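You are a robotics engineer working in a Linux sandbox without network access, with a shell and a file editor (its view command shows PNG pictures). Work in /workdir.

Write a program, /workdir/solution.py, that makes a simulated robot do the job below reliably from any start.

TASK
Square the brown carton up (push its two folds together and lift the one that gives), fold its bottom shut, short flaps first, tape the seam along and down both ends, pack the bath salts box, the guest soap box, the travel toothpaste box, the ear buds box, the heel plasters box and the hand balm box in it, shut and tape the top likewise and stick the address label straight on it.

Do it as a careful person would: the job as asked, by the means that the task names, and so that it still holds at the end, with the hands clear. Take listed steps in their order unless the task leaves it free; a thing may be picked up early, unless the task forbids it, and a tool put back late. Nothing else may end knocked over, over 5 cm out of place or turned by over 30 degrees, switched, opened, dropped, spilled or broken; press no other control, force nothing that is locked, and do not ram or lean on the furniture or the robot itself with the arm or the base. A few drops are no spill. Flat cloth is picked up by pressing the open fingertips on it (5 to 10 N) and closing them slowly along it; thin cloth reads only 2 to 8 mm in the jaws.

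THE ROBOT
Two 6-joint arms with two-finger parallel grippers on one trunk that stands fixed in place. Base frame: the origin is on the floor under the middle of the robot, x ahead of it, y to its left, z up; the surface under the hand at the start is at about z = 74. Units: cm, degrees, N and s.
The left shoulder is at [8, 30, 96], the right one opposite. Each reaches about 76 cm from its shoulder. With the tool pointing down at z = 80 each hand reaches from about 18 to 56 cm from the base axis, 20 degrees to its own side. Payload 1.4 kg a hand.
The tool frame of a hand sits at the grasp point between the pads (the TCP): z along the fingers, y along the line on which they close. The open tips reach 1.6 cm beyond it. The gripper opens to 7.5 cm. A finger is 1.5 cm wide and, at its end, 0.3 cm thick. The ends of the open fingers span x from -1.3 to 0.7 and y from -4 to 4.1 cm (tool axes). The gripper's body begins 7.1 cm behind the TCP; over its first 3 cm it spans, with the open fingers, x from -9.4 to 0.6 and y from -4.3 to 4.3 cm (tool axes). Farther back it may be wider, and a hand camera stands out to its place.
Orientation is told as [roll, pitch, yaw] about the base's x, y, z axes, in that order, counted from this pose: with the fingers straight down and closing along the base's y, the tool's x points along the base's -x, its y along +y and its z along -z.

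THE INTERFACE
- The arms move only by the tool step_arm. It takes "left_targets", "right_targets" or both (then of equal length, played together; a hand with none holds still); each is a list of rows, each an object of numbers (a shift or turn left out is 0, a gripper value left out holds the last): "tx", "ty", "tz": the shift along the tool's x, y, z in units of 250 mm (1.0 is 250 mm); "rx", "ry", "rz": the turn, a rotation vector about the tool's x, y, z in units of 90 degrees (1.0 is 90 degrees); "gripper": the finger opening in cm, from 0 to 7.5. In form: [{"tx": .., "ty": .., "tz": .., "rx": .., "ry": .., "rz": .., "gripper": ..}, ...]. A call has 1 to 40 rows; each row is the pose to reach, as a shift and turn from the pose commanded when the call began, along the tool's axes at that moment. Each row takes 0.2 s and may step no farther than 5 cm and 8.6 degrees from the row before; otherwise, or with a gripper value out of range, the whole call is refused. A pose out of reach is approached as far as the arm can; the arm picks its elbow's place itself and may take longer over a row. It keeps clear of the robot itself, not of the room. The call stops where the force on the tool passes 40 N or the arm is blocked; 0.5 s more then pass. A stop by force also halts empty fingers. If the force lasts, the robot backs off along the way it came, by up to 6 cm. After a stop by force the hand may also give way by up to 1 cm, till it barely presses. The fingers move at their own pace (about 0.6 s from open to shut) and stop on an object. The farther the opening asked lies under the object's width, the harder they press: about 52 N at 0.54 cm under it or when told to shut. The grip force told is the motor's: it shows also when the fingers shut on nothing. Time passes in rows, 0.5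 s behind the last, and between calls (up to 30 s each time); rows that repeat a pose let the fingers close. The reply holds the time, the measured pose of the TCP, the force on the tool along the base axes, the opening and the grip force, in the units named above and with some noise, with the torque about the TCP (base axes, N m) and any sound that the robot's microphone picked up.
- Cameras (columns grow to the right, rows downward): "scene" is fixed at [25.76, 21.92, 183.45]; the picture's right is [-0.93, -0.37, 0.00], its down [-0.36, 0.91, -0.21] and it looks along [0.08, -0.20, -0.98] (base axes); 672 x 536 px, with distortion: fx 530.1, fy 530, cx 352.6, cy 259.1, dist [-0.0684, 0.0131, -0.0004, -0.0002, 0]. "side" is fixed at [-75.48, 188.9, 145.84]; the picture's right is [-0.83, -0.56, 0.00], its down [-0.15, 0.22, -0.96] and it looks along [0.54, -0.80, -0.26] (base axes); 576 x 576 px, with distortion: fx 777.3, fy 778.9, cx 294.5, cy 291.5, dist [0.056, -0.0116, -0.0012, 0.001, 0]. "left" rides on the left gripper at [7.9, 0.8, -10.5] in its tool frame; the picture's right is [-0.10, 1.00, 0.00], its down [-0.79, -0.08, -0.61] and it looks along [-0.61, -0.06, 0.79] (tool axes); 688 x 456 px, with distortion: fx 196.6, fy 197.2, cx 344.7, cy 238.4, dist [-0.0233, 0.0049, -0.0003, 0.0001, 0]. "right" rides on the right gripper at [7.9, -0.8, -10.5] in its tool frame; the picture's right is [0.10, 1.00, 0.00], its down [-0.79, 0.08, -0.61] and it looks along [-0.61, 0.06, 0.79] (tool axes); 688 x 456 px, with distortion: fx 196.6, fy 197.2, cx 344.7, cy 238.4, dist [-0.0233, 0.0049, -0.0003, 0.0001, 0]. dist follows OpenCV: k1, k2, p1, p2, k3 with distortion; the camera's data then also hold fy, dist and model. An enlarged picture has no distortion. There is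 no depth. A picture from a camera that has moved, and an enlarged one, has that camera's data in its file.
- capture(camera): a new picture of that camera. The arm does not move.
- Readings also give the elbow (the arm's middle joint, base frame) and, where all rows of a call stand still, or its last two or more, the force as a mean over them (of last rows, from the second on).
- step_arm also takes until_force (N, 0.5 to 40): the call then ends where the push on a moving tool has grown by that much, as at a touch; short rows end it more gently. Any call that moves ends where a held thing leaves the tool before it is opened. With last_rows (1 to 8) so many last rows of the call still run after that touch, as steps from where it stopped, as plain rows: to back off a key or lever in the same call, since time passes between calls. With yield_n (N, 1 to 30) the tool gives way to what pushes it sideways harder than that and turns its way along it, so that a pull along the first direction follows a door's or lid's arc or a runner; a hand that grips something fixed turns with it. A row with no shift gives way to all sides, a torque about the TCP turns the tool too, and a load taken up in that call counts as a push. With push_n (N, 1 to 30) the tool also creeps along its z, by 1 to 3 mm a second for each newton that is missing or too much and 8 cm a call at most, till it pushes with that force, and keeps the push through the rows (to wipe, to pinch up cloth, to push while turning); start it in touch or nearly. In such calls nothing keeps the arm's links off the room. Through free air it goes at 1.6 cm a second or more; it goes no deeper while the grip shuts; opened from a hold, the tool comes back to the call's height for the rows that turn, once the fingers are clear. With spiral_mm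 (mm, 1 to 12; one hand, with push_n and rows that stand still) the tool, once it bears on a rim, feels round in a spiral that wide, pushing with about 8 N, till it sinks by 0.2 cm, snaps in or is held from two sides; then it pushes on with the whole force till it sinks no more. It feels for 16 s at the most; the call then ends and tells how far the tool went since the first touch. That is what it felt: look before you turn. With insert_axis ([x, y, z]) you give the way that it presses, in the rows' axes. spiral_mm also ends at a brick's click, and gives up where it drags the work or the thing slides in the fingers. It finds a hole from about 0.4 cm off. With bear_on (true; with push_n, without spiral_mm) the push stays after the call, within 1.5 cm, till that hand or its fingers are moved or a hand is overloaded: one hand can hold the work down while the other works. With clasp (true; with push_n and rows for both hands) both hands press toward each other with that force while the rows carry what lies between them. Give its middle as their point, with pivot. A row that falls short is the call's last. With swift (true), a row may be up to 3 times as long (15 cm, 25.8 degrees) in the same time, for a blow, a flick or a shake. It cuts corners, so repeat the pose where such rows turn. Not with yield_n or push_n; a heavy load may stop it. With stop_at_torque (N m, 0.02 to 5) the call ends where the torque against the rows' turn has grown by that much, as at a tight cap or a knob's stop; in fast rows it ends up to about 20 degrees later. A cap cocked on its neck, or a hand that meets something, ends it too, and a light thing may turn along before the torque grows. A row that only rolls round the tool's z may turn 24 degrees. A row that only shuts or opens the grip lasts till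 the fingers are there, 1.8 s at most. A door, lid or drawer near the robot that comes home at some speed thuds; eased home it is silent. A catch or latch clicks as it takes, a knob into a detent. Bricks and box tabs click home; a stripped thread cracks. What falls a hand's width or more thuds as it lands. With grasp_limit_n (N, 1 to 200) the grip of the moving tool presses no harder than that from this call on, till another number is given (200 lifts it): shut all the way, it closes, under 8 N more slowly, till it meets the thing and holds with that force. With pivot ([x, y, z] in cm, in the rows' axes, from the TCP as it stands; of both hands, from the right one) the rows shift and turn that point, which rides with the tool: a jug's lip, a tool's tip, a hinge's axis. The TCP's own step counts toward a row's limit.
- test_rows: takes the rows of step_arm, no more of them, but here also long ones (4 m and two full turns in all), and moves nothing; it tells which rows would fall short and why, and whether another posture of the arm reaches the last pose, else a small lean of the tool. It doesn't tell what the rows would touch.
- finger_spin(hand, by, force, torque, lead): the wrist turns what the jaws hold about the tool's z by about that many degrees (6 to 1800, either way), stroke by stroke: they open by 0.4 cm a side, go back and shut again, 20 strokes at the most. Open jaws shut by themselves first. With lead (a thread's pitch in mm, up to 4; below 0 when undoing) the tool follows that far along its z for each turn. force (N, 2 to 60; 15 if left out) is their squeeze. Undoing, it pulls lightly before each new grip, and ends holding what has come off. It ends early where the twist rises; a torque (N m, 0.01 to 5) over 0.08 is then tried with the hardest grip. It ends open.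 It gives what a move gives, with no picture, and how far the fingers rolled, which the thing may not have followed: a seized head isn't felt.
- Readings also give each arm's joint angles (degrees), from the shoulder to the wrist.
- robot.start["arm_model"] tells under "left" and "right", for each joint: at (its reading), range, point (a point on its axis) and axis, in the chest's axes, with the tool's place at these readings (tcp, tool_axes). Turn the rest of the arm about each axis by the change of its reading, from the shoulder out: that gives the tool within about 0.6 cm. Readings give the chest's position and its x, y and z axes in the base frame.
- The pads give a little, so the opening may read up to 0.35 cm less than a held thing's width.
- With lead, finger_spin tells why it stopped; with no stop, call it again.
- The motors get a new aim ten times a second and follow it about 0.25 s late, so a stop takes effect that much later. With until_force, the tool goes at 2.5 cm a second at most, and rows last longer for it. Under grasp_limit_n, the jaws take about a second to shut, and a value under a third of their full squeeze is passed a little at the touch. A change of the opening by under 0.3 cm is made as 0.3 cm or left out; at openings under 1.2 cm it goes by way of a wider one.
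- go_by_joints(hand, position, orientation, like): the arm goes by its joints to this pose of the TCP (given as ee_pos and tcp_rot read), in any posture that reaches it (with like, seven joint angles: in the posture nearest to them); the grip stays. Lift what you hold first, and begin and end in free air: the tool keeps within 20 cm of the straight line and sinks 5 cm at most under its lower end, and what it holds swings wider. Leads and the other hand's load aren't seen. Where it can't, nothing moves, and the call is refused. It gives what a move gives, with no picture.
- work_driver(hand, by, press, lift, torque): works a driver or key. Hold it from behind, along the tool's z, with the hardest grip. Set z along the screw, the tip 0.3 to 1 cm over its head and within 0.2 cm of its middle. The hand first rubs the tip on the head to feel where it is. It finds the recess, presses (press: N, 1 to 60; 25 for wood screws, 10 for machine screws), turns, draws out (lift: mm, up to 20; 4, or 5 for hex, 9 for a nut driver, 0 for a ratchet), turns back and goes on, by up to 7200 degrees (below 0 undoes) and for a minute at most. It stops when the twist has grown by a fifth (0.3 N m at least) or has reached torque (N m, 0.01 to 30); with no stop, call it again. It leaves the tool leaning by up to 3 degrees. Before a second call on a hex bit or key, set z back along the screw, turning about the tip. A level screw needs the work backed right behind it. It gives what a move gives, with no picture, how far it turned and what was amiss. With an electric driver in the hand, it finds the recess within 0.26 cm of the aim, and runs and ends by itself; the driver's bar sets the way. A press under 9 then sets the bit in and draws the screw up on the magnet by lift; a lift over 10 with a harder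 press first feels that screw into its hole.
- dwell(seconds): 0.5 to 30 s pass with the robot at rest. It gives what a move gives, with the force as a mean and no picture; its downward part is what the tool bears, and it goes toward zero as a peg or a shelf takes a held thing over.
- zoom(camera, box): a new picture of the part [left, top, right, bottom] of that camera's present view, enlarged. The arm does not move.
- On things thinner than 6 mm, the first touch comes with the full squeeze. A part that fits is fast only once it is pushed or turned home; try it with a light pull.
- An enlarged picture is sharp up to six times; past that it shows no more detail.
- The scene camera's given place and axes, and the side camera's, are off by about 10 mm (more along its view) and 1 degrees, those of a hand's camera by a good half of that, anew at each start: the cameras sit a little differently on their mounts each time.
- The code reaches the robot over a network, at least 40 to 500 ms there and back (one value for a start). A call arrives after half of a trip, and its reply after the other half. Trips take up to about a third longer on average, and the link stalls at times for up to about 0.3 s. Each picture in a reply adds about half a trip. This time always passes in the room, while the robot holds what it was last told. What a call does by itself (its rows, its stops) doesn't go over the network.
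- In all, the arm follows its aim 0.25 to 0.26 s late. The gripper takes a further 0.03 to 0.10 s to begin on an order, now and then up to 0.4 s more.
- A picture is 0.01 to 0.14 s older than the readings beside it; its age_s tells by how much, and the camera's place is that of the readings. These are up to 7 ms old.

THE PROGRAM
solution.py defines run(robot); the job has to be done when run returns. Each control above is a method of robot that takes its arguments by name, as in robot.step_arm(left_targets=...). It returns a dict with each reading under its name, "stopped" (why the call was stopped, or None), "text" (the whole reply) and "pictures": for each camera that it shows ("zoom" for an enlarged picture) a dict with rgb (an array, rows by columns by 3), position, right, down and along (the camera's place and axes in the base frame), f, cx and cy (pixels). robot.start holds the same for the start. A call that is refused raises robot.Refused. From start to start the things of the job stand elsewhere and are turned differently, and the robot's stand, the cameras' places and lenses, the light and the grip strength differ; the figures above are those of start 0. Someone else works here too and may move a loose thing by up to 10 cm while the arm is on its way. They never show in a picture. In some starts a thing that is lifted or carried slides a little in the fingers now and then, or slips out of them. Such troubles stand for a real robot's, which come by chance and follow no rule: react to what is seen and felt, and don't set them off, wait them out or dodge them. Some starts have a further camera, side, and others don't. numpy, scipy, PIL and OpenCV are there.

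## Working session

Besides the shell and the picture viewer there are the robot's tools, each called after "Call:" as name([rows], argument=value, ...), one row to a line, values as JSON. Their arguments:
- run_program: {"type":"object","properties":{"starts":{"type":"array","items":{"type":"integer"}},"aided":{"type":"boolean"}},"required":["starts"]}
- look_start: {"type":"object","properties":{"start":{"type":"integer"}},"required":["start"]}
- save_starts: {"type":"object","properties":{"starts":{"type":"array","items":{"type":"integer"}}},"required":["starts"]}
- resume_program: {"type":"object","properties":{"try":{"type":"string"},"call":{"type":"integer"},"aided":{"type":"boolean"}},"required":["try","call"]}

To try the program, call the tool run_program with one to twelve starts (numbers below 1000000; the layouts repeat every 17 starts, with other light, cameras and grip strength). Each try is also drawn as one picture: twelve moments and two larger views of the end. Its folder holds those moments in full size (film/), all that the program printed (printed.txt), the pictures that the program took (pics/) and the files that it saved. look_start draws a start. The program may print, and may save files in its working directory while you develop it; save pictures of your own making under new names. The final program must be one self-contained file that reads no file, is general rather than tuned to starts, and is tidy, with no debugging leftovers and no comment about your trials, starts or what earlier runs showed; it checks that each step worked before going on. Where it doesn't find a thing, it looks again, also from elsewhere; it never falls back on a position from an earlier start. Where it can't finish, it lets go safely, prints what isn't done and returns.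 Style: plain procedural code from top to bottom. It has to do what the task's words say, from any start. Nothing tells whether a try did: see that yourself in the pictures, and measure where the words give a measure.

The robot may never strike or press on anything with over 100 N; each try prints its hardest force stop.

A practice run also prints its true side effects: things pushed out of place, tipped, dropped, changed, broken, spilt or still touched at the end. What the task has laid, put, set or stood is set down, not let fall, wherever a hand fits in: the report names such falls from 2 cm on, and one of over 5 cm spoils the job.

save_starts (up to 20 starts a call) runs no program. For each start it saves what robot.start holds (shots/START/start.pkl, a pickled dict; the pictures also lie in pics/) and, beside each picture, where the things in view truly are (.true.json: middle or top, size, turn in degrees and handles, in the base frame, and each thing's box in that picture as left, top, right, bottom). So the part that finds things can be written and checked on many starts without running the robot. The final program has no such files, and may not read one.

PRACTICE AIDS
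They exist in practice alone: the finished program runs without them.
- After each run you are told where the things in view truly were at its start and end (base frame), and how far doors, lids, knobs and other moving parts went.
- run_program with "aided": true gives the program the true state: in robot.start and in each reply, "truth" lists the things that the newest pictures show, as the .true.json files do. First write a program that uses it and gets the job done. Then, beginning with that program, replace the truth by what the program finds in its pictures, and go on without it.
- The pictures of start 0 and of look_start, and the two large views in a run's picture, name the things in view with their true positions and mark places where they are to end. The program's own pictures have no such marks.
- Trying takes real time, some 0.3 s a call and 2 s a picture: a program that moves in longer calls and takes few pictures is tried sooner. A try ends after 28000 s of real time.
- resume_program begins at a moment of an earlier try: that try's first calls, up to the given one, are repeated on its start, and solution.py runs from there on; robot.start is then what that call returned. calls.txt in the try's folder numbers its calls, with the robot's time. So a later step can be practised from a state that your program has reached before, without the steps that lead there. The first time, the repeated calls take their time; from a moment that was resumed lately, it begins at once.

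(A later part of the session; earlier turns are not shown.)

Call:
resume_program(try="runs/039_start5", call=114, aided=true)

```text
start 5: the program ran to its end; ended at 265 s after 38 calls; force stops 0; side effects: none; picture: runs/042_start5/film.png
truly, at the start (base frame, cm): brown carton middle [50.3, 3.5, 74.2], turned -90.0 degrees; bath salts box middle [52.3, 31.6, 76.0], turned -140.0 degrees; brown carton inside top [45.8, 3.5, 81.8], turned -90.0 degrees; guest soap box middle [43.6, 20.6, 75.5], turned 149.0 degrees; travel toothpaste box middle [70.2, 3.2, 75.4], turned -93.0 degrees; ear buds box middle [60.4, -30.4, 75.9], turned 28.0 degrees; heel plasters box middle [54.5, 46.1, 75.2], turned -149.0 degrees; hand balm box middle [46.7, -31.2, 76.0], turned -75.0 degrees; address label middle [69.8, 25.5, 81.5], turned -74.0 degrees; brown carton back bottom flap middle [41.3, -11.5, 75.1], turned to 0.0 degrees (shut 90.0, open 0.0); brown carton right bottom flap middle [41.7, -15.0, 74.4], turned to -0.0 degrees (shut 90.0, open 0.0); brown carton back wall middle [50.2, -11.5, 75.1], turned to 178.0 degrees (shut 90.0, open 0.0); brown carton front bottom flap middle [41.4, 3.5, 74.2], turned to 0.0 degrees (shut 90.0, open 0.0); brown carton left bottom flap middle [41.8, 7.0, 74.8], turned to 0.0 degrees (shut 90.0, open 0.0); brown carton left wall middle [50.3, 7.0, 74.8], turned to 2.0 degrees (shut 90.0, open 0.0); brown carton back top flap middle [59.1, -11.5, 75.1], turned to 0.0 degrees (shut 90.0, open 0.0)
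truly, at the end (base frame, cm): brown carton middle [37.7, -5.9, 86.6], turned -56.0 degrees; bath salts box middle [52.3, 31.6, 76.0], turned -140.0 degrees; brown carton inside top [44.0, -1.6, 91.1], turned -56.0 degrees; guest soap box middle [43.6, 21.0, 75.5], turned 151.0 degrees; travel toothpaste box middle [70.2, 3.2, 75.4], turned -93.0 degrees; ear buds box middle [60.4, -30.4, 75.9], turned 28.0 degrees; heel plasters box middle [54.5, 46.1, 75.2], turned -149.0 degrees; hand balm box middle [46.7, -31.2, 76.0], turned -75.0 degrees; address label middle [69.8, 25.5, 81.5], turned -74.0 degrees; brown carton front bottom flap middle [37.7, -5.8, 95.5], turned to 1.4 degrees (shut 90.0, open 0.0); brown carton back bottom flap middle [48.0, 0.7, 94.0], turned to 53.3 degrees (shut 90.0, open 0.0); brown carton left bottom flap middle [39.9, 4.3, 91.0], turned to 94.1 degrees (shut 90.0, open 0.0); brown carton front top flap middle [37.3, -6.1, 77.8], turned to -5.9 degrees (shut 90.0, open 0.0); brown carton right bottom flap middle [48.3, -7.8, 91.3], turned to 89.9 degrees (shut 90.0, open 0.0); brown carton back wall middle [50.6, 2.4, 86.6], turned to 91.4 degrees (shut 90.0, open 0.0); brown carton left wall middle [37.9, 7.6, 86.6], turned to 88.6 degrees (shut 90.0, open 0.0)
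truly, parts that move: brown carton back bottom flap turns from 90 (shut) to 0 (open) degrees: 0 at the start, 0 to 90.3 on the way, 53.3 at the end; brown carton right bottom flap turns from 90 (shut) to 0 (open) degrees: -0 at the start, -0 to 90 on the way, 89.9 at the end; brown carton back wall turns from 90 (shut) to 0 (open) degrees: 178 at the start, 91.4 to 178 on the way, 91.4 at the end; brown carton front bottom flap turns from 90 (shut) to 0 (open) degrees: 0 at the start, 0 to 14.5 on the way, 1.4 at the end; brown carton left bottom flap turns from 90 (shut) to 0 (open) degrees: 0 at the start, 0 to 94.2 on the way, 94.1 at the end; brown carton left wall turns from 90 (shut) to 0 (open) degrees: 2 at the start, 2 to 88.6 on the way, 88.6 at the end; brown carton back top flap turns from 90 (shut) to 0 (open) degrees: 0 at the start, 0 to 0 on the way, 0 at the end; brown carton right wall turns from 90 (shut) to 0 (open) degrees: 87.6 at the start, 87.4 to 88.6 on the way, 88.6 at the end
break long 1.8 (hd -56 lean 48 q [26. 24. 21.]) (hd -56 lean 48 q [12. 18. 15.]) (hd 34 lean 45 q [25.  2.  3.]) (hd 34 lean 45 q [13.  2.  3.]) (hd 34 lean 75 q [-53.   5.   2.])
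121 15 push 6.0 lag -0.1 slid 0.5 bbf=2 bw=93 fbf=14 lbf=94 lw=87 rbf=90 rw=87 [37.5, -5.9, 86.7] -57.0 90
122 30 push 5.0 lag 1.1 slid -0.4 bbf=3 bw=93 fbf=11 lbf=94 lw=87 rbf=90 rw=87 [38.3, -5.4, 86.7] -56.0 90
123 30 push 6.3 lag 1.0 slid -0.3 bbf=3 bw=93 fbf=12 lbf=94 lw=87 rbf=90 rw=87 [38.4, -5.4, 86.7] -56.0 90
124 30 push 7.4 lag 1.1 slid -0.3 bbf=3 bw=93 fbf=12 lbf=94 lw=87 rbf=90 rw=87 [38.4, -5.4, 86.7] -56.0 90
125 30 push 8.6 lag 1.1 slid -0.2 bbf=3 bw=93 fbf=12 lbf=94 lw=87 rbf=90 rw=87 [38.4, -5.4, 86.7] -56.0 90
126 45 push 9.8 lag 0.7 slid -0.3 bbf=3 bw=93 fbf=7 lbf=94 lw=87 rbf=90 [38.4, -5.4, 86.6] -56.0 90
127 60 push 10.4 lag 0.1 slid -0.7 bbf=4 bw=93 fbf=9 ftf=-2 lbf=94 lw=87 rbf=90 [38.7, -5.1, 86.6] -56.0 90
128 75 push 9.8 lag -0.0 slid -1.6 bbf=5 bw=92 fbf=8 ftf=-10 lbf=94 lw=88 rbf=90 [39.6, -4.5, 86.6] -55.0 90
129 90 push 9.0 lag -0.5 slid -2.7 bbf=5 bw=93 fbf=6 ftf=-20 lbf=94 lw=87 rbf=90 [40.5, -3.8, 86.3] -55.0 89
130 down bbf=5 bw=93 fbf=6 ftf=-20 lbf=94 lw=87 rbf=90 [40.5, -3.8, 86.3] -55.0 89
134 back bbf=4 bw=93 fbf=1 ftf=-6 lbf=94 lw=87 rbf=90 [39.6, -4.7, 86.7] -56.0 90
138 15 push 6.0 lag 0.2 slid 0.3 bbf=12 bw=92 fbf=1 ftf=-8 lbf=94 lw=88 rbf=90 [37.7, -5.9, 86.6] -56.0 89
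139 30 push 5.6 lag 1.4 slid 0.2 bbf=12 bw=92 fbf=1 ftf=-8 lbf=94 lw=88 rbf=90 [37.7, -5.9, 86.6] -56.0 89
140 30 push 7.5 lag 1.2 slid 0.3 bbf=16 bw=92 fbf=1 ftf=-6 lbf=94 lw=88 rbf=90 [37.7, -5.9, 86.6] -56.0 90
141 30 push 8.9 lag 0.7 slid 0.3 bbf=23 bw=92 fbf=1 ftf=-6 lbf=94 lw=88 rbf=90 [37.6, -5.9, 86.6] -56.0 90
142 45 push 9.5 lag -0.2 slid 0.3 bbf=54 bw=92 fbf=1 ftf=-6 lbf=94 lw=88 rbf=90 [37.6, -5.9, 86.6] -56.0 90
143 60 push 8.5 lag -0.9 slid 0.2 bbf=77 bw=92 fbf=1 ftf=-6 lbf=94 lw=88 rbf=90 [37.6, -5.9, 86.6] -56.0 90
144 75 push 6.1 lag -1.0 slid 0.2 bbf=90 bw=91 fbf=1 ftf=-6 lbf=94 lw=89 rbf=90 [37.7, -5.9, 86.6] -56.0 90
145 90 push 3.6 lag 0.5 slid -0.1 bbf=90 bw=91 fbf=1 ftf=-6 lbf=94 lw=89 rbf=90 [37.7, -5.9, 86.6] -56.0 90
146 down bbf=90 bw=91 fbf=1 lbf=94 lw=89 rbf=90 rw=89 [37.7, -5.9, 86.6] -56.0 90
152 C broken O=[44.1 -1.7 86.6] hd=-56 e3=[ 0. -0. -1.] th=89 err=0.1 bb=53 fb=1 ft=-6 lb=94 rb=90
== checkpoint end at call 152 t=265.0
```

```bash
cd /workdir && ls && wc -l src/*.py && cat src/kin.py src/motion.py
```

```text
build.py
exp
old
pics
runs
shots
solution.py
src
start0
tmp
tools
  161 src/dev.py
  251 src/fold.py
  170 src/kin.py
  189 src/motion.py
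  121 src/plan.py
  130 src/shapes.py
 1022 total
import itertools
import math

import cv2
import numpy as np
from scipy import ndimage
from scipy.optimize import least_squares
from scipy.spatial.transform import Rotation

# ---------------------------------------------------------------- geometry and the arms' kinematics
# A pose is a pair of place and axes. Most functions take one value or a whole array of them.

HANDS = ("left", "right")
SIDE = {"left": 1.0, "right": -1.0}
TABLE = 74.0
X, Y, Z = np.eye(3)
TOOL_DOWN = np.diag([-1.0, 1.0, -1.0])
WRIST_TO_TCP = np.array([4.4, 0.0, 16.635])
JOINT_LOW = np.array([-140.0, -88.0, 22.0, -88.0, -88.0, -118.0])
JOINT_HIGH = np.array([140.0, 118.0, 175.0, 88.0, 88.0, 118.0])
JOINT_STIFFNESS = np.array([80.0, 80.0, 80.0, 11.0, 11.0, 11.0])
JOINT_LAG = np.array([0.24, 0.55, 0.55, 0.5, 0.45, 0.4])


def vec(*parts):
    return np.stack(np.broadcast_arrays(*parts), -1).astype(float)


def norm(v):
    return np.linalg.norm(v, axis=-1)


def unit(v):
    return v / norm(v)[..., None]


def apply(R, v):
    return (R @ v[..., None])[..., 0]


def transposed(R):
    return np.swapaxes(R, -1, -2)


def cos_sin(degrees):
    return np.cos(np.radians(degrees)), np.sin(np.radians(degrees))


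def toward(heading):
    return vec(*cos_sin(heading), 0)


def heading_of(direction):
    return np.degrees(np.arctan2(direction[..., 1], direction[..., 0]))


def wrap(degrees, period=360.0):
    return (degrees + period / 2) % period - period / 2


def turn(axis, degrees):
    x, y, z = axis / math.sqrt(axis @ axis)
    K = np.array([[0, -z, y], [z, 0, -x], [-y, x, 0]])
    angle = np.radians(degrees)[..., None, None]
    return np.eye(3) + np.sin(angle) * K + (1 - np.cos(angle)) * (K @ K)


def rotvec(R):
    return Rotation.from_matrix(R).as_rotvec()


def from_rotvec(v):
    return Rotation.from_rotvec(v).as_matrix()


def angle_between(A, B):
    return np.degrees(np.arccos(np.clip(((A * B).sum((-1, -2)) - 1) / 2, -1, 1)))


def axes_of(x, y, z):
    return np.stack(np.broadcast_arrays(x, y, z), -1)


def compose(a, b):
    """Pose b, given in the frame of pose a."""
    return a[0] + apply(a[1], b[0]), a[1] @ b[1]


def invert(a):
    return -apply(transposed(a[1]), a[0]), transposed(a[1])


def point_of(pose, point):
    return pose[0] + apply(pose[1], point)


def shifted(pose, by):
    return (pose[0] + by, *pose[1:])


def grid(*ranges):
    """One array for each range, which together hold all their combinations."""
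    return [part.ravel().astype(float) for part in np.meshgrid(*ranges)]


def pick(pose, k):
    return tuple(part[k] for part in pose)


def rpy(roll, pitch, yaw):
    return turn(Z, yaw) @ turn(Y, pitch) @ turn(X, roll) @ TOOL_DOWN


def tool(along, closing):
    """Tool axes with the fingers along one direction and closing along the other."""
    z = unit(along)
    y = unit(closing - z * (z * closing).sum(-1, keepdims=True))
    return axes_of(np.cross(y, z), y, z)


def aim(heading, lean, roll=0.0):
    """Tool axes leaning from straight down toward a heading, rolled about the fingers."""
    return turn(Z, heading) @ turn(Y, -lean) @ TOOL_DOWN @ turn(Z, roll)


def arm_base(hand):
    return np.array([6.0, 30.0 * SIDE[hand], 96.0])


def arm_chain(hand, q):
    """Places of shoulder, elbow, bend of the forearm, wrist, wrist centre and TCP, and the tool's axes."""
    q = np.moveaxis(q, -1, 0)
    A = turn(Z, q[0])
    fore, last = A @ turn(Y, q[1] + q[2] - 90), A @ turn(Y, q[1] + q[2] + q[3] - 180)
    shoulder = arm_base(hand) + A @ (2.0 * X)
    elbow = shoulder + A @ turn(Y, q[1]) @ (26.4 * Z)
    wrist = elbow + fore @ (24.5 * X + 6.0 * Z)
    centre = wrist - last @ (7.4 * Z)
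    R = last @ turn(X, -q[4]) @ turn(Z, -q[5]) @ TOOL_DOWN
    return [shoulder, elbow, elbow + fore @ (6.0 * X + 6.0 * Z), wrist, centre, centre + R @ WRIST_TO_TCP], R


def forward(hand, q):
    points, R = arm_chain(hand, q)
    return points[-1], R


def inverse(hand, p, R):
    """Joint angles for a pose of the TCP; the stretched arm's where it is too far."""
    c = p - R @ WRIST_TO_TCP - arm_base(hand)
    heading = heading_of(c)
    M = turn(Z, -heading) @ R @ TOOL_DOWN
    pitch = np.arctan2(M[..., 0, 2], M[..., 2, 2])
    swing = np.arcsin(np.clip(M[..., 1, 2], -1, 1))
    roll = np.arctan2(-M[..., 1, 0], M[..., 1, 1])
    r = norm(c[..., :2]) - 2.0 + 7.4 * np.sin(pitch)
    h = c[..., 2] + 7.4 * np.cos(pitch)
    upper, fore = 26.4, math.hypot(24.5, 6.0)
    bend = np.arccos(np.clip((r * r + h * h - upper ** 2 - fore ** 2) / (2 * upper * fore), -1, 1))
    lift = np.arctan2(r, h) - np.arctan2(fore * np.sin(bend), upper + fore * np.cos(bend))
    elbow = bend + math.atan2(6.0, 24.5)
    return np.degrees(vec(np.radians(heading), lift, elbow, pitch + math.pi - lift - elbow, swing, roll))


def jacobian(hand, q):
    """Rows for the six joints: the TCP's way (m) and turn for a radian of each."""
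    (shoulder, elbow, _, wrist, centre, p), R = arm_chain(hand, q)
    A = turn(Z, q[0])
    axes = np.array([Z, A @ Y, A @ Y, A @ Y, -A @ turn(Y, q[1] + q[2] + q[3] - 180) @ X, R @ Z])
    return np.hstack([np.cross(axes, p - np.array([arm_base(hand), shoulder, elbow, wrist, centre, centre])) / 100, axes])


# ---------------------------------------------------------------- moving the arms

class State:
    """What the program knows: the robot, its last readings and what has been measured."""


S = State()


class Trouble(Exception):
    """A step did not work."""


def begin(robot):
    S.robot = robot
    S.now = robot.start
    S.flaw = {hand: np.zeros(18) for hand in HANDS}
    S.sent = {hand: read_pose(hand) for hand in HANDS}
    S.lead = {hand: np.zeros(6) for hand in HANDS}
    S.goal, S.load, S.carried, S.pose, S.blocks = {}, {}, {}, {}, {}


def other(hand):
    return HANDS[hand == "left"]


def read_pose(hand):
    return np.array(S.now[hand + "_ee_pos"], float), rpy(*S.now[hand + "_tcp_rot"])


def pose_at(hand, q, flaw=None):
    """Where the tool truly is at these joint readings.

    A flaw holds six joint offsets, the camera mount's shift and turn, and the arm base's."""
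    flaw = S.flaw[hand] if flaw is None else flaw
    p, R = forward(hand, q + flaw[:6])
    tilt = from_rotvec(np.radians(flaw[15:18]))
    return arm_base(hand) + flaw[12:15] + (p - arm_base(hand)) @ tilt.T, tilt @ R


def joints_at(hand, pose):
    """The joint readings that put the tool truly at this pose."""
    flaw = S.flaw[hand]
    tilt = from_rotvec(np.radians(flaw[15:18]))
    p = arm_base(hand) + (pose[0] - arm_base(hand) - flaw[12:15]) @ tilt
    return inverse(hand, p, tilt.T @ pose[1]) - flaw[:6]


def wrench(push, lever):
    return np.r_[push, np.cross(lever, push) / 100]


def placed(point, R, offset, push=np.zeros(3)):
    """The pose that puts a point riding with the tool at a place, where it exerts a force."""
    return point - R @ offset, R, wrench(push, R @ offset)


def pushing(pose, push):
    return pose[0], pose[1], wrench(push, np.zeros(3))


def joints_to_send(hand, pose):
    """The joint angles to ask for a true pose; its third part, if any, is a force and torque to exert there."""
    q = joints_at(hand, pose)
    effort = pose[2] if len(pose) > 2 else np.zeros(6)
    if hand in S.load:
        weight, centre = S.load[hand]
        effort = effort + wrench(weight * Z, pose[1] @ centre)
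    return q + np.degrees(jacobian(hand, q) @ effort / JOINT_STIFFNESS)


def joint_slack(q):
    """Degrees left before the nearest joint's end; below zero where a pose is out of reach."""
    return np.minimum(q - JOINT_LOW, JOINT_HIGH - q).min(-1)


def slack(hand, pose):
    return joint_slack(joints_at(hand, pose))


def where(hand):
    return pose_at(hand, inverse(hand, *read_pose(hand)))


def aimed(hand):
    return S.goal.get(hand) or pose_at(hand, inverse(hand, *S.sent[hand]))


def gap(hand):
    return S.now[hand + "_finger_gap"]


def force(hand):
    return np.array(S.now[hand + "_ft_force"], float)


def between(a, b, t):
    """The pose a fraction t of the way from pose a to pose b."""
    push = sum(share * pose[2] for share, pose in ((1 - t, a), (t, b)) if len(pose) > 2)
    return a[0] + t * (b[0] - a[0]), a[1] @ from_rotvec(t * rotvec(a[1].T @ b[1])), push + np.zeros(6)


def rows_between(pairs, step, swing):
    """How many rows it takes to get from the first to the second pose of all these pairs."""
    count = max(max(norm(b[0] - a[0]) / step, angle_between(a[1], b[1]) / swing) for a, b in pairs)
    return max(1, math.ceil(count - 1e-6))


def as_row(origin, pose):
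    shift = origin[1].T @ (pose[0] - origin[0]) / 25.0
    spin = rotvec(origin[1].T @ pose[1]) / (math.pi / 2)
    return dict(zip(("tx", "ty", "tz", "rx", "ry", "rz"), map(float, (*shift, *spin))))


def move(left=None, right=None, step=2.0, swing=6.0, grip=None, hold=0, **options):
    """Lead the hands through lists of true poses; true if nothing stopped them.

    Each joint's aim runs ahead by what its friction would hold it back."""
    paths = {hand: path for hand, path in (("left", left), ("right", right)) if path}
    if any(slack(hand, pose) < -4 for hand, path in paths.items() for pose in path):
        raise Trouble("a place is out of reach")
    last = {hand: aimed(hand) for hand in paths}
    joints = {hand: joints_to_send(hand, last[hand]) for hand in paths}
    rows = []
    for k in range(max(len(path) for path in paths.values())):
        goal = {hand: path[min(k, len(path) - 1)] for hand, path in paths.items()}
        count = rows_between([(forward(h, joints[h]), forward(h, joints_to_send(h, goal[h]))) for h in paths], step, swing)
        for i in range(count):
            rows.append({})
            for hand in paths:
                q = joints_to_send(hand, between(last[hand], goal[hand], (i + 1) / count))
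                S.lead[hand] = np.clip(S.lead[hand] + 2 * (q - joints[hand]), -JOINT_LAG, JOINT_LAG)
                joints[hand], rows[-1][hand] = q, forward(hand, q + S.lead[hand])
        last = goal
    S.goal.update(last)
    return play(rows + rows[-1:] * hold, grip, **options)


def play(rows, grip=None, **options):
    """Send rows of poses, as the motors read them, in as few calls as they allow."""
    hands, queue = list(rows[0]), []
    for before, row in zip([S.sent] + rows, rows):
        count = rows_between([(before[hand], row[hand]) for hand in hands], 4.8, 8.3)
        queue += [{hand: between(before[hand], row[hand], (i + 1) / count)[:2] for hand in hands} for i in range(count)]
    while queue:
        part = list(itertools.takewhile(lambda row: all(angle_between(S.sent[h][1], row[h][1]) < 150 for h in hands), queue[:40]))
        queue = queue[len(part):]
        call = {hand + "_targets": [as_row(S.sent[hand], row[hand]) for row in part] for hand in hands}
        for hand, opening in (grip or {}).items():
            call[hand + "_targets"][0]["gripper"] = float(opening)
        S.now = S.robot.step_arm(**call, **options)
        if S.now["stopped"]:
            for hand in hands:
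                S.sent[hand] = nearest_on([S.sent[hand]] + [row[hand] for row in part], read_pose(hand))
                S.goal.pop(hand, None)
            return False
        S.sent.update(part[-1])
    return True


def nearest_on(path, pose):
    """The pose on a path that lies nearest to the given one."""
    options = [between(a, b, t)[:2] for a, b in zip(path, path[1:]) for t in np.linspace(0, 1, 11)]
    return min(options, key=lambda o: norm(o[0] - pose[0]) + 0.1 * angle_between(o[1], pose[1]))


def fingers(rows=4, **openings):
    options = {key: openings.pop(key) for key in list(openings) if key not in HANDS}
    return play([{hand: S.sent[hand] for hand in openings}] * rows, openings, **options)


def rest(seconds=0.5):
    S.now = S.robot.dwell(seconds=seconds)


def settle(tolerance=0.15, **goals):
    """Make up for what the soft joints fall short of these poses, in free air."""
    for _ in range(3):
        paths = {}
        for hand, goal in goals.items():
            p, R = where(hand)
            if norm(goal[0] - p) > tolerance or angle_between(goal[1], R) > 6 * tolerance:
                sent = aimed(hand)
                paths[hand] = [(sent[0] + 0.7 * (goal[0] - p), from_rotvec(0.7 * rotvec(goal[1] @ R.T)) @ sent[1])]
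        if not paths:
            return
        move(**paths)
```

```bash
cd /workdir && cat src/shapes.py src/plan.py src/dev.py
```

```text
# ---------------------------------------------------------------- shapes and clearance

# Balls (x, y, z, radius) in the tool frame that cover a finger, y from its inner face, and the rest of the hand.
FINGER = np.array([
    (0.25, 0.15, 1.3, 0.3), (-0.6, 0.15, 1.3, 0.3), (0.2, 0.3, 0.2, 0.4), (-0.7, 0.3, 0.2, 0.4), (-1.6, 0.3, 0.2, 0.4),
    (0.1, 0.5, -1.2, 0.5), (-1.3, 0.5, -1.2, 0.5), (-2.7, 0.5, -1.2, 0.5), (-0.1, 0.8, -2.7, 0.75),
    (-2.0, 0.8, -2.7, 0.75), (-3.8, 0.8, -2.7, 0.75), (-0.3, 1.2, -4.3, 1.0), (-2.6, 1.2, -4.3, 1.0),
    (-4.9, 1.2, -4.3, 1.0), (-0.4, 1.7, -6.2, 1.1), (-2.5, 1.7, -6.2, 1.1), (-4.6, 1.7, -6.2, 1.1),
    (-6.6, 1.7, -6.0, 1.1), (-8.6, 1.7, -6.5, 1.1)])
PALM = np.array(
    [(x, y, -8.3, 1.3) for x in (-8.3, -5.7, -3.1, -0.5) for y in (-3.3, -1.1, 1.1, 3.3)]
    + [(-4.4, 0, -11.5, 3.0), (-4.4, 0, -14.5, 3.0), (-8.2, 0, -10.4, 1.8), (-4.4, 0, -18.0, 4.2)]
    + [(x, 0, -12.6, 0.8) for x in (-0.5, 1.0, 2.5, 4.0, 5.5, 7.0)] + [(8.5, 0, -12.1, 2.0)])
TIP = vec(-0.2, 0, 1.6)


def moved(balls, pose):
    centres = pose[0][..., None, :] + balls[:, :3] @ transposed(pose[1])
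    return np.concatenate([centres, np.broadcast_to(balls[:, 3:], centres.shape[:-1] + (1,))], -1)


def hand_balls(opening, behind=9.0):
    """Balls of the hand in its own frame, with only those of the fingers that lie behind a given z."""
    finger = FINGER[FINGER[:, 2] < behind] + (0, opening / 2, 0, 0)
    return np.vstack([finger, finger * (1, -1, 1, 1), PALM])


def arm_balls(hand, q):
    (shoulder, elbow, bend, wrist, centre, _), _ = arm_chain(hand, q)
    links = ((0.8 * shoulder + 0.2 * elbow, elbow, 4, 4.3), (bend, wrist, 5, 3.8), (wrist, centre, 2, 3.8))
    centres = np.stack([a + (b - a) * (k + 1) / n for a, b, n, _ in links for k in range(n)], -2)
    radii = np.array([[r] for _, _, n, r in links for _ in range(n)])
    return np.concatenate([centres, np.broadcast_to(radii, centres.shape[:-1] + (1,))], -1)


def body_balls(hand, pose, local):
    """Balls of the whole arm, from those that ride with its tool."""
    return np.concatenate([moved(local, pose), arm_balls(hand, joints_at(hand, pose))], -2)


def block(centre, half, R=np.eye(3)):
    return np.asarray(centre, float), R, np.asarray(half, float)


def blocks_at(pose, blocks):
    return [(*compose(pose, one), one[2]) for one in blocks]


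def clearance(balls, blocks):
    """The least distance between some balls and some blocks."""
    least = np.full(balls.shape[:-2], 99.0)
    points = balls[..., :3].reshape(-1, 3)
    low, high = points.min(0, initial=999), points.max(0, initial=-999)
    for centre, R, half in blocks:
        if (abs(centre - (low + high) / 2) < abs(R) @ half + (high - low) / 2 + 9).all():
            x, y, z = abs(R.T @ (points - centre).T) - half[:, None]
            outside = np.sqrt(np.maximum(x, 0) ** 2 + np.maximum(y, 0) ** 2 + np.maximum(z, 0) ** 2)
            distance = outside + np.minimum(np.maximum(x, np.maximum(y, z)), 0)
            least = np.minimum(least, (distance.reshape(balls.shape[:-1]) - balls[..., 3]).min(-1))
    return least


def apart(a, b):
    """The least distance between two sets of balls."""
    p, q = a[..., :3], b[..., :3]
    squares = (p * p).sum(-1)[..., None] + (q * q).sum(-1)[..., None, :] - 2 * p @ transposed(q)
    return (np.sqrt(np.maximum(squares, 0)) - a[..., 3:] - b[..., None, :, 3]).min((-1, -2))


TABLE_TOP = block((70, 0, TABLE - 5), (55, 90, 5))
STAND = block((0, 0, 86.3), (18.5, 42.5, 3.2))

# The carton's frame: x to its right wall, y to its front wall, z to its top. Its shear is 90 when square.
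WALL = 0.35
LONG, WIDE, HIGH = 11.35, 7.85, 5.05
FLAP = 7.55
SHORT_FACES, LONG_FACES = ("left", "right"), ("back", "front")
ENDS = {"top": 1.0, "bottom": -1.0}


def wall_frame(face, shear=90.0):
    """A wall's middle and its outward normal in the carton's frame."""
    c, s = cos_sin(shear)
    sign = 1.0 if face in ("right", "front") else -1.0
    if face in SHORT_FACES:
        return sign * (LONG - WALL / 2) * X, sign * vec(s, c, 0)
    return sign * (WIDE - WALL / 2) * vec(-c, s, 0), sign * Y


def flap_frame(face, end, angle, shear=90.0):
    """A flap's pose in the carton's frame: x along its hinge, y to its free edge, z out of its outer face."""
    middle, out = wall_frame(face, shear)
    up = ENDS[end] * Z
    c, s = cos_sin(vec(angle))
    edge, normal = c * up - s * out, c * out + s * up
    return middle + up * (HIGH - WALL * (face in SHORT_FACES)), axes_of(np.cross(edge, normal), edge, normal)


def flap_block(face, end, angle, shear=90.0):
    hinge, axes = flap_frame(face, end, angle, shear)
    return block(hinge + axes[:, 1] * FLAP / 2, (7.2 if face in SHORT_FACES else 10.7, FLAP / 2, WALL / 2), axes)


def carton_parts(flaps, shear=90.0):
    """Blocks of the walls and of each flap; flaps maps (face, end) to an angle from the wall's line."""
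    parts = {"walls": []}
    for face in SHORT_FACES + LONG_FACES:
        middle, out = wall_frame(face, shear)
        half = (WIDE, HIGH - WALL, WALL / 2) if face in SHORT_FACES else (LONG, HIGH, WALL / 2)
        parts["walls"].append(block(middle, half, axes_of(np.cross(Z, out), Z, out)))
        for end in ENDS:
            parts[face, end] = [flap_block(face, end, flaps.get((face, end), 0.0), shear)]
    return parts


CARTON_PARTS = tuple(carton_parts({}))


def note_carton(pose, shear=90.0):
    S.pose["carton"], S.shear = pose[:2], shear
    for name, blocks in carton_parts(S.flaps, shear).items():
        S.blocks[name] = blocks_at(pose, blocks)


def standing(x, y, heading, end):
    """The carton's pose when it stands with this end up: on its open top flaps, or on its shut bottom."""
    along, top = toward(heading), ENDS[end] * Z
    return vec(x, y, TABLE + HIGH + (WALL / 2 if end == "top" else FLAP)), axes_of(along, np.cross(top, along), top)


# ---------------------------------------------------------------- planning

PARK = {hand: (vec(15, 58 * SIDE[hand], 100), aim(70 * SIDE[hand], 30)) for hand in HANDS}
JOINT_SWEEP = np.array([1.0, 1.0, 0.8, 0.45, 0.35, 0.25])


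def orientations():
    """Tool axes spread evenly over all that do not point upward."""
    rings = [(heading, lean) for lean in range(0, 85, 12)
             for heading in np.linspace(0, 360, 1 + int(30 * cos_sin(lean)[1]), endpoint=False)]
    return np.array([aim(heading, lean, heading + np.arange(0, 360, 15.0)) for heading, lean in rings]).reshape(-1, 3, 3)


ORIENTATIONS = orientations()


def room(*without):
    """The blocks of everything that stands about, but for the things named."""
    return [TABLE_TOP, STAND] + [one for name, blocks in S.blocks.items() if name not in without for one in blocks]


def riding(hand, opening=None):
    """The balls of a hand and of what it carries, in its own frame."""
    return np.vstack([hand_balls(gap(hand) if opening is None else opening), S.carried.get(hand, np.zeros((0, 4)))])


def margin(hand, pose, local, blocks, neighbour=None):
    """How much room poses leave: to the joints' ends (a cm for six degrees), to blocks and to other balls."""
    result = np.array(slack(hand, pose) / 6)
    fine = result > 0
    if fine.any():
        balls = body_balls(hand, [np.broadcast_to(pose[0], fine.shape + (3,))[fine],
                                  np.broadcast_to(pose[1], fine.shape + (3, 3))[fine]], local)
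        free = clearance(balls, blocks)
        if neighbour is not None:
            free = np.minimum(free, apart(balls, neighbour) - 1.0)
        result[fine] = np.minimum(result[fine], free)
    return np.where(fine, result, result - 5)


def smoothest(hand, stages):
    """From options (poses and their margins) for each stage of a move, the series that has room and turns least."""
    cost, last, trail = None, None, []
    for poses, margins in stages:
        own = np.maximum(2.0 - margins, 0) ** 2 + 20 * np.maximum(0.3 - margins, 0)
        kept = np.argsort(own)[:1500]
        q = joints_at(hand, pick(poses, kept))[:, 3:] / 30
        before = None
        if last is None:
            cost = own[kept]
        else:
            way = (q * q).sum(1)[:, None] + (last * last).sum(1) - 2 * q @ last.T
            total = cost + way + way ** 2
            before = total.argmin(1)
            cost = total.min(1) + own[kept]
        trail.append((kept, before))
        last = q
    k, chosen = cost.argmin(), []
    for kept, before in reversed(trail):
        chosen.insert(0, kept[k])
        k = None if before is None else before[k]
    return [pick(poses, k) for (poses, _), k in zip(stages, chosen)], min(m[k] for (_, m), k in zip(stages, chosen))


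def route(a, b, clear):
    """Joint angles that lead from a to b through free air."""
    def passable(p, q):
        return clear(np.linspace(p, q, 2 + int(abs((q - p) * JOINT_SWEEP).sum() / 2.5))[1:]).all()

    def link(tree, q):
        ranked = sorted(tree, key=lambda path: abs(np.diff(path + [q], axis=0) * JOINT_SWEEP).sum())
        return next((path + [q] for path in ranked[:6] if passable(path[-1], q)), None)

    if passable(a, b):
        return [b]
    rng = np.random.default_rng(0)
    trees = [[[a]], [[b]]]
    for spread in (5, 8, 12, 16, 20, 25, 25, 25):
        samples = a + (b - a) * rng.uniform(-0.1, 1.1, (80, 1)) + rng.normal(0, spread, (80, 6)) / np.sqrt(JOINT_SWEEP)
        samples = np.clip(samples, JOINT_LOW + 4, JOINT_HIGH - 4)
        for q in samples[clear(samples)]:
            links = [link(tree, q) for tree in trees]
            if all(links):
                return links[0][1:] + links[1][-2::-1]
            for tree, path in zip(trees, links):
                tree += [path] if path else []
    raise Trouble("the arm finds no free way")


def go(hand, pose, without=(), wanted=2.0):
    """Go to a pose by the joints, keeping clear of the room and of the other arm."""
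    if slack(hand, pose) < -2:
        raise Trouble("a place is out of reach")
    blocks, local = room(*without), riding(hand)
    neighbour = body_balls(other(hand), where(other(hand)), riding(other(hand)))
    ends = np.array([joints_at(hand, aimed(hand)), joints_at(hand, pose)])

    def distance(q):
        balls = body_balls(hand, pose_at(hand, q), local)
        return np.minimum(clearance(balls, blocks), apart(balls, neighbour) - 1.0)

    def clear(q):
        near_ends = at_ends + 0.04 * abs((q[:, None] - ends) * JOINT_SWEEP).sum(-1)
        return distance(q) >= np.minimum(wanted, near_ends.min(1))

    at_ends = distance(ends) - 0.3
    corners = [ends[0]] + route(*ends, clear)
    path = [pose_at(hand, q) for a, b in zip(corners, corners[1:]) for q in np.linspace(a, b, 2 + int(abs(b - a).max() / 4))[1:]]
    if not move(**{hand: path[:-1] + [pose]}, step=4.0, swing=7.5):
        raise Trouble("the arm met something on its way")


def park(*hands):
    for hand in hands:
        go(hand, PARK[hand])


def lift(by, *hands, step=2.0):
    return move(**{hand: [shifted(aimed(hand)[:2], by)] for hand in hands}, step=step)


# ---------------------------------------------------------------- DEV harness
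import pickle, os, traceback, time
from PIL import Image
np.set_printoptions(precision=2, suppress=True, linewidth=200, legacy="1.25")
cs = cos_sin


class Counter:
    def __init__(self, robot, n=0):
        self._r = robot; self.n = n; self.start = robot.start; self.Refused = robot.Refused
        self.truth = {}
        self._t(robot.start)

    def _t(self, r):
        if r.get("truth"):
            self.truth = {k: t for k, t in self.truth.items() if "now" not in t}
        for t in r.get("truth") or []:
            self.truth[t["name"]] = t

    def __getattr__(self, name):
        f = getattr(self._r, name)
        def call(**k):
            try:
                r = f(**k)
            finally:
                self.n += 1
            self._t(r)
            for key in r:
                if "sound" in key or "heard" in key: print(f"  [call {self.n} {key}: {r[key]}]")
            if r.get("stopped"):
                print(f"  [call {self.n} {name}: {r['stopped'][:110]}]")
            return r
        return call


def checkpoint(name):
    d = {k: v for k, v in S.__dict__.items() if k != "robot"}
    d["now"] = {k: v for k, v in S.now.items() if k != "pictures"}
    pickle.dump((S.robot.n, d), open(f"ck_{name}.pkl", "wb"))
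    print(f"== checkpoint {name} at call {S.robot.n} t={S.now['clock']}")


def dev_begin(robot, resume=None):
    if resume:
        n, d = pickle.loads(resume)
        S.__dict__.update(d)
        S.robot = Counter(robot, n)
        for k in ('carried', 'pose', 'blocks', 'flaps'): S.__dict__.setdefault(k, {})
        S.__dict__.setdefault('lead', {h: np.zeros(6) for h in HANDS})
        S.load = {h: l for h, l in S.__dict__.get('load', {}).items() if l[0]}
    else:
        begin(Counter(robot)); S.flaps = {}


def show(tag="", hands=HANDS):
    for h in hands:
        p, R = where(h); a = aimed(h)
        print(f"{S.robot.n} {tag} {h[0]} tip={(p + R @ TIP).round(1)} lag={(a[0] - p).round(1)} F={force(h).round(0)} gap={gap(h)}".replace("  ", " "))


def project_dev(pic, P):
    A = np.array([pic["right"], pic["down"], pic["along"]])
    c = (np.atleast_2d(P) - pic["position"]) @ A.T
    x = c[:, :2] / c[:, 2:]
    if "dist" in pic:
        r2 = (x ** 2).sum(1, keepdims=True)
        x = x * (1 + pic["dist"][0] * r2 + pic["dist"][1] * r2 ** 2)
    return x * pic["f"] + [pic["cx"], pic["cy"]]


def snap(name, centre=None, size=40, cams=("scene", "side")):
    """Save enlarged pictures round a point."""
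    ims = []
    for cam in cams:
        if cam in ("left", "right"):
            ims.append(S.robot.capture(camera=cam)["pictures"][cam]["rgb"]); continue
        if cam not in S.cams:
            continue
        c = S.cams[cam]
        u = project_dev(c, centre)[0]
        w = size / np.linalg.norm(np.array(centre) - c["position"]) * c["f"] / 2
        H, W = c["shape"]
        u = np.clip(u, [w, w * 0.8], [W - w, H - w * 0.8])
        box = [int(max(0, u[0] - w)), int(max(0, u[1] - w * 0.8)), int(min(W, u[0] + w)), int(min(H, u[1] + w * 0.8))]
        ims.append(S.robot.zoom(camera=cam, box=box)["pictures"]["zoom"]["rgb"])
    ims = [cv2.resize(i, (int(i.shape[1] * 480 / i.shape[0]), 480), interpolation=cv2.INTER_AREA) for i in ims]
    Image.fromarray(np.hstack(ims)).save(f"s_{name}.png")


def dev_cams(robot):
    S.cams = {k: dict({a: b for a, b in p.items() if a != "rgb"}, shape=p["rgb"].shape[:2]) for k, p in robot.start["pictures"].items() if k in ("scene", "side")}


def close_up(name, hand, point, size):
    """Enlarged hand camera picture round a point."""
    c = S.robot.capture(camera=hand)["pictures"][hand]
    u = project_dev(c, point)[0]
    w = size / np.linalg.norm(np.array(point) - c["position"]) * c["f"] / 2
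    H, W = c["rgb"].shape[:2]
    box = [int(max(0, u[0] - w)), int(max(0, u[1] - w * 0.75)), int(min(W, u[0] + w)), int(min(H, u[1] + w * 0.75))]
    try:
        z = S.robot.zoom(camera=hand, box=box)["pictures"]["zoom"]
    except Exception as e:
        print("zoom failed", box, e); z = c
    Image.fromarray(z["rgb"]).save(f"s_{name}.png")
    return z


def theta():
    T = S.robot.truth
    for k, t in T.items():
        if k.endswith("left wall") or k.endswith("right wall"): return t["now"]
        if k.endswith("back wall"): return round(180 - t["now"], 1)


DEV_FLAW = {5: {'left': [-0.37, 0.13, 0.82, -1.18, -1.64, -0.31, 1.19, -0.23, -1.32, -0.06, -0.0, 0.06, 0.01, -0.23, 0.19, 0.16, -0.29, -0.09], 'right': [-0.0, -0.76, 1.48, -2.72, 0.21, -0.03, -0.72, 0.24, -0.02, 0.11, -0.7, -0.03, -0.35, 0.16, 0.3, -0.46, -0.4, -0.0]}, 3: {'left': [-0.04, 1.27, -0.53, -0.17, -0.16, 4.14, -0.69, 0.56, 1.04, -0.71, -0.46, 0.21, -0.27, -0.14, 0.3, -0.04, -0.35, -0.01], 'right': [0.4, -0.1, 1.24, -0.88, 0.87, 7.08, -1.11, 0.29, 1.06, 0.18, -0.32, 0.37, 0.14, -0.72, 0.14, -0.07, -0.9, 0.1]}, 9: {'left': [-0.42, -0.06, 0.19, -1.52, -2.53, -2.87, -0.1, -0.01, -0.28, 0.16, 0.13, -0.23, -0.69, -0.29, -0.0, 0.26, -0.51, -0.1], 'right': [0.34, 0.07, 0.73, -1.53, 1.29, -1.33, 1.68, 0.33, -1.1, -0.52, 0.34, -0.24, -0.14, 0.26, 0.32, -0.21, -0.09, 0.08]}}


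def dev_flaw(n):
    S.flaw = {h: np.array(DEV_FLAW[n][h]) for h in HANDS}


def fl(tag=''):
    c = S.robot.truth.get('brown carton', {})
    print(S.robot.n, tag, " ".join("".join(w[0] for w in k.split()[2:]) + f"={t['now']:.0f}" for k, t in sorted(S.robot.truth.items()) if 'now' in t and abs(t['now']) > 0.7), c.get('centre'), c.get('yaw'), c.get('tilt'))


def true_carton(refresh=True, tag=None):
    if refresh:
        S.robot.truth = {}
        for c in list(S.cams) + (list(HANDS) if refresh == 2 else []): S.robot.capture(camera=c)
    T = S.robot.truth; A = []; B = []; th = theta() or S.shear
    if 'brown carton' in T: A.append(wall_frame('front', th)[0]); B.append(T['brown carton']['centre'])
    for w in SHORT_FACES + LONG_FACES:
        if f'brown carton {w} wall' in T: A.append(wall_frame(w, th)[0]); B.append(T[f'brown carton {w} wall']['centre'])
        for e in ENDS:
            t = T.get(f'brown carton {w} {e} flap')
            if t: A.append(flap_frame(w, e, 0, th)[0]); B.append(t['pivot']); S.flaps[w, e] = t['now']
    A = np.array(A); B = np.array(B)
    R = Rotation.align_vectors(B - B.mean(0), A - A.mean(0))[0].as_matrix()
    O = B.mean(0) - R @ A.mean(0)
    note_carton((O, R), th)
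    if tag is not None:
        print(f"{S.robot.n} C {tag} O={O.round(1)} hd={heading_of(R[:, 0]):.0f} e3={R[:,2].round(2)} th={th:.0f} err={abs(A @ R.T + O - B).max():.1f} " +
              " ".join(k[0][0] + k[1][0] + f"={a:.0f}" for k, a in sorted(S.flaps.items()) if abs(a) > 0.7))
    return O, R


def true_things():
    for name, t in S.robot.truth.items():
        if name.endswith(' box'):
            S.pose[name] = np.array(t['centre']), turn(Z, t['yaw']); S.blocks[name] = blocks_at(S.pose[name], [block((0, 0, 0), np.array(t['size']) / 2)])
        if name == 'address label':
            S.pose['label'] = np.array(t['centre']), turn(Z, t['yaw']); S.blocks['feeder'] = blocks_at(S.pose['label'], [block((0, 1.5, -3.75), (7, 8, 3.9))])


def desc(hand, P):
    z = P[1][:, 2]
    return f"(hd {heading_of(z):.0f} lean {np.degrees(np.arccos(-z[2])):.0f} q {joints_at(hand, P)[3:].round(0)})"
```

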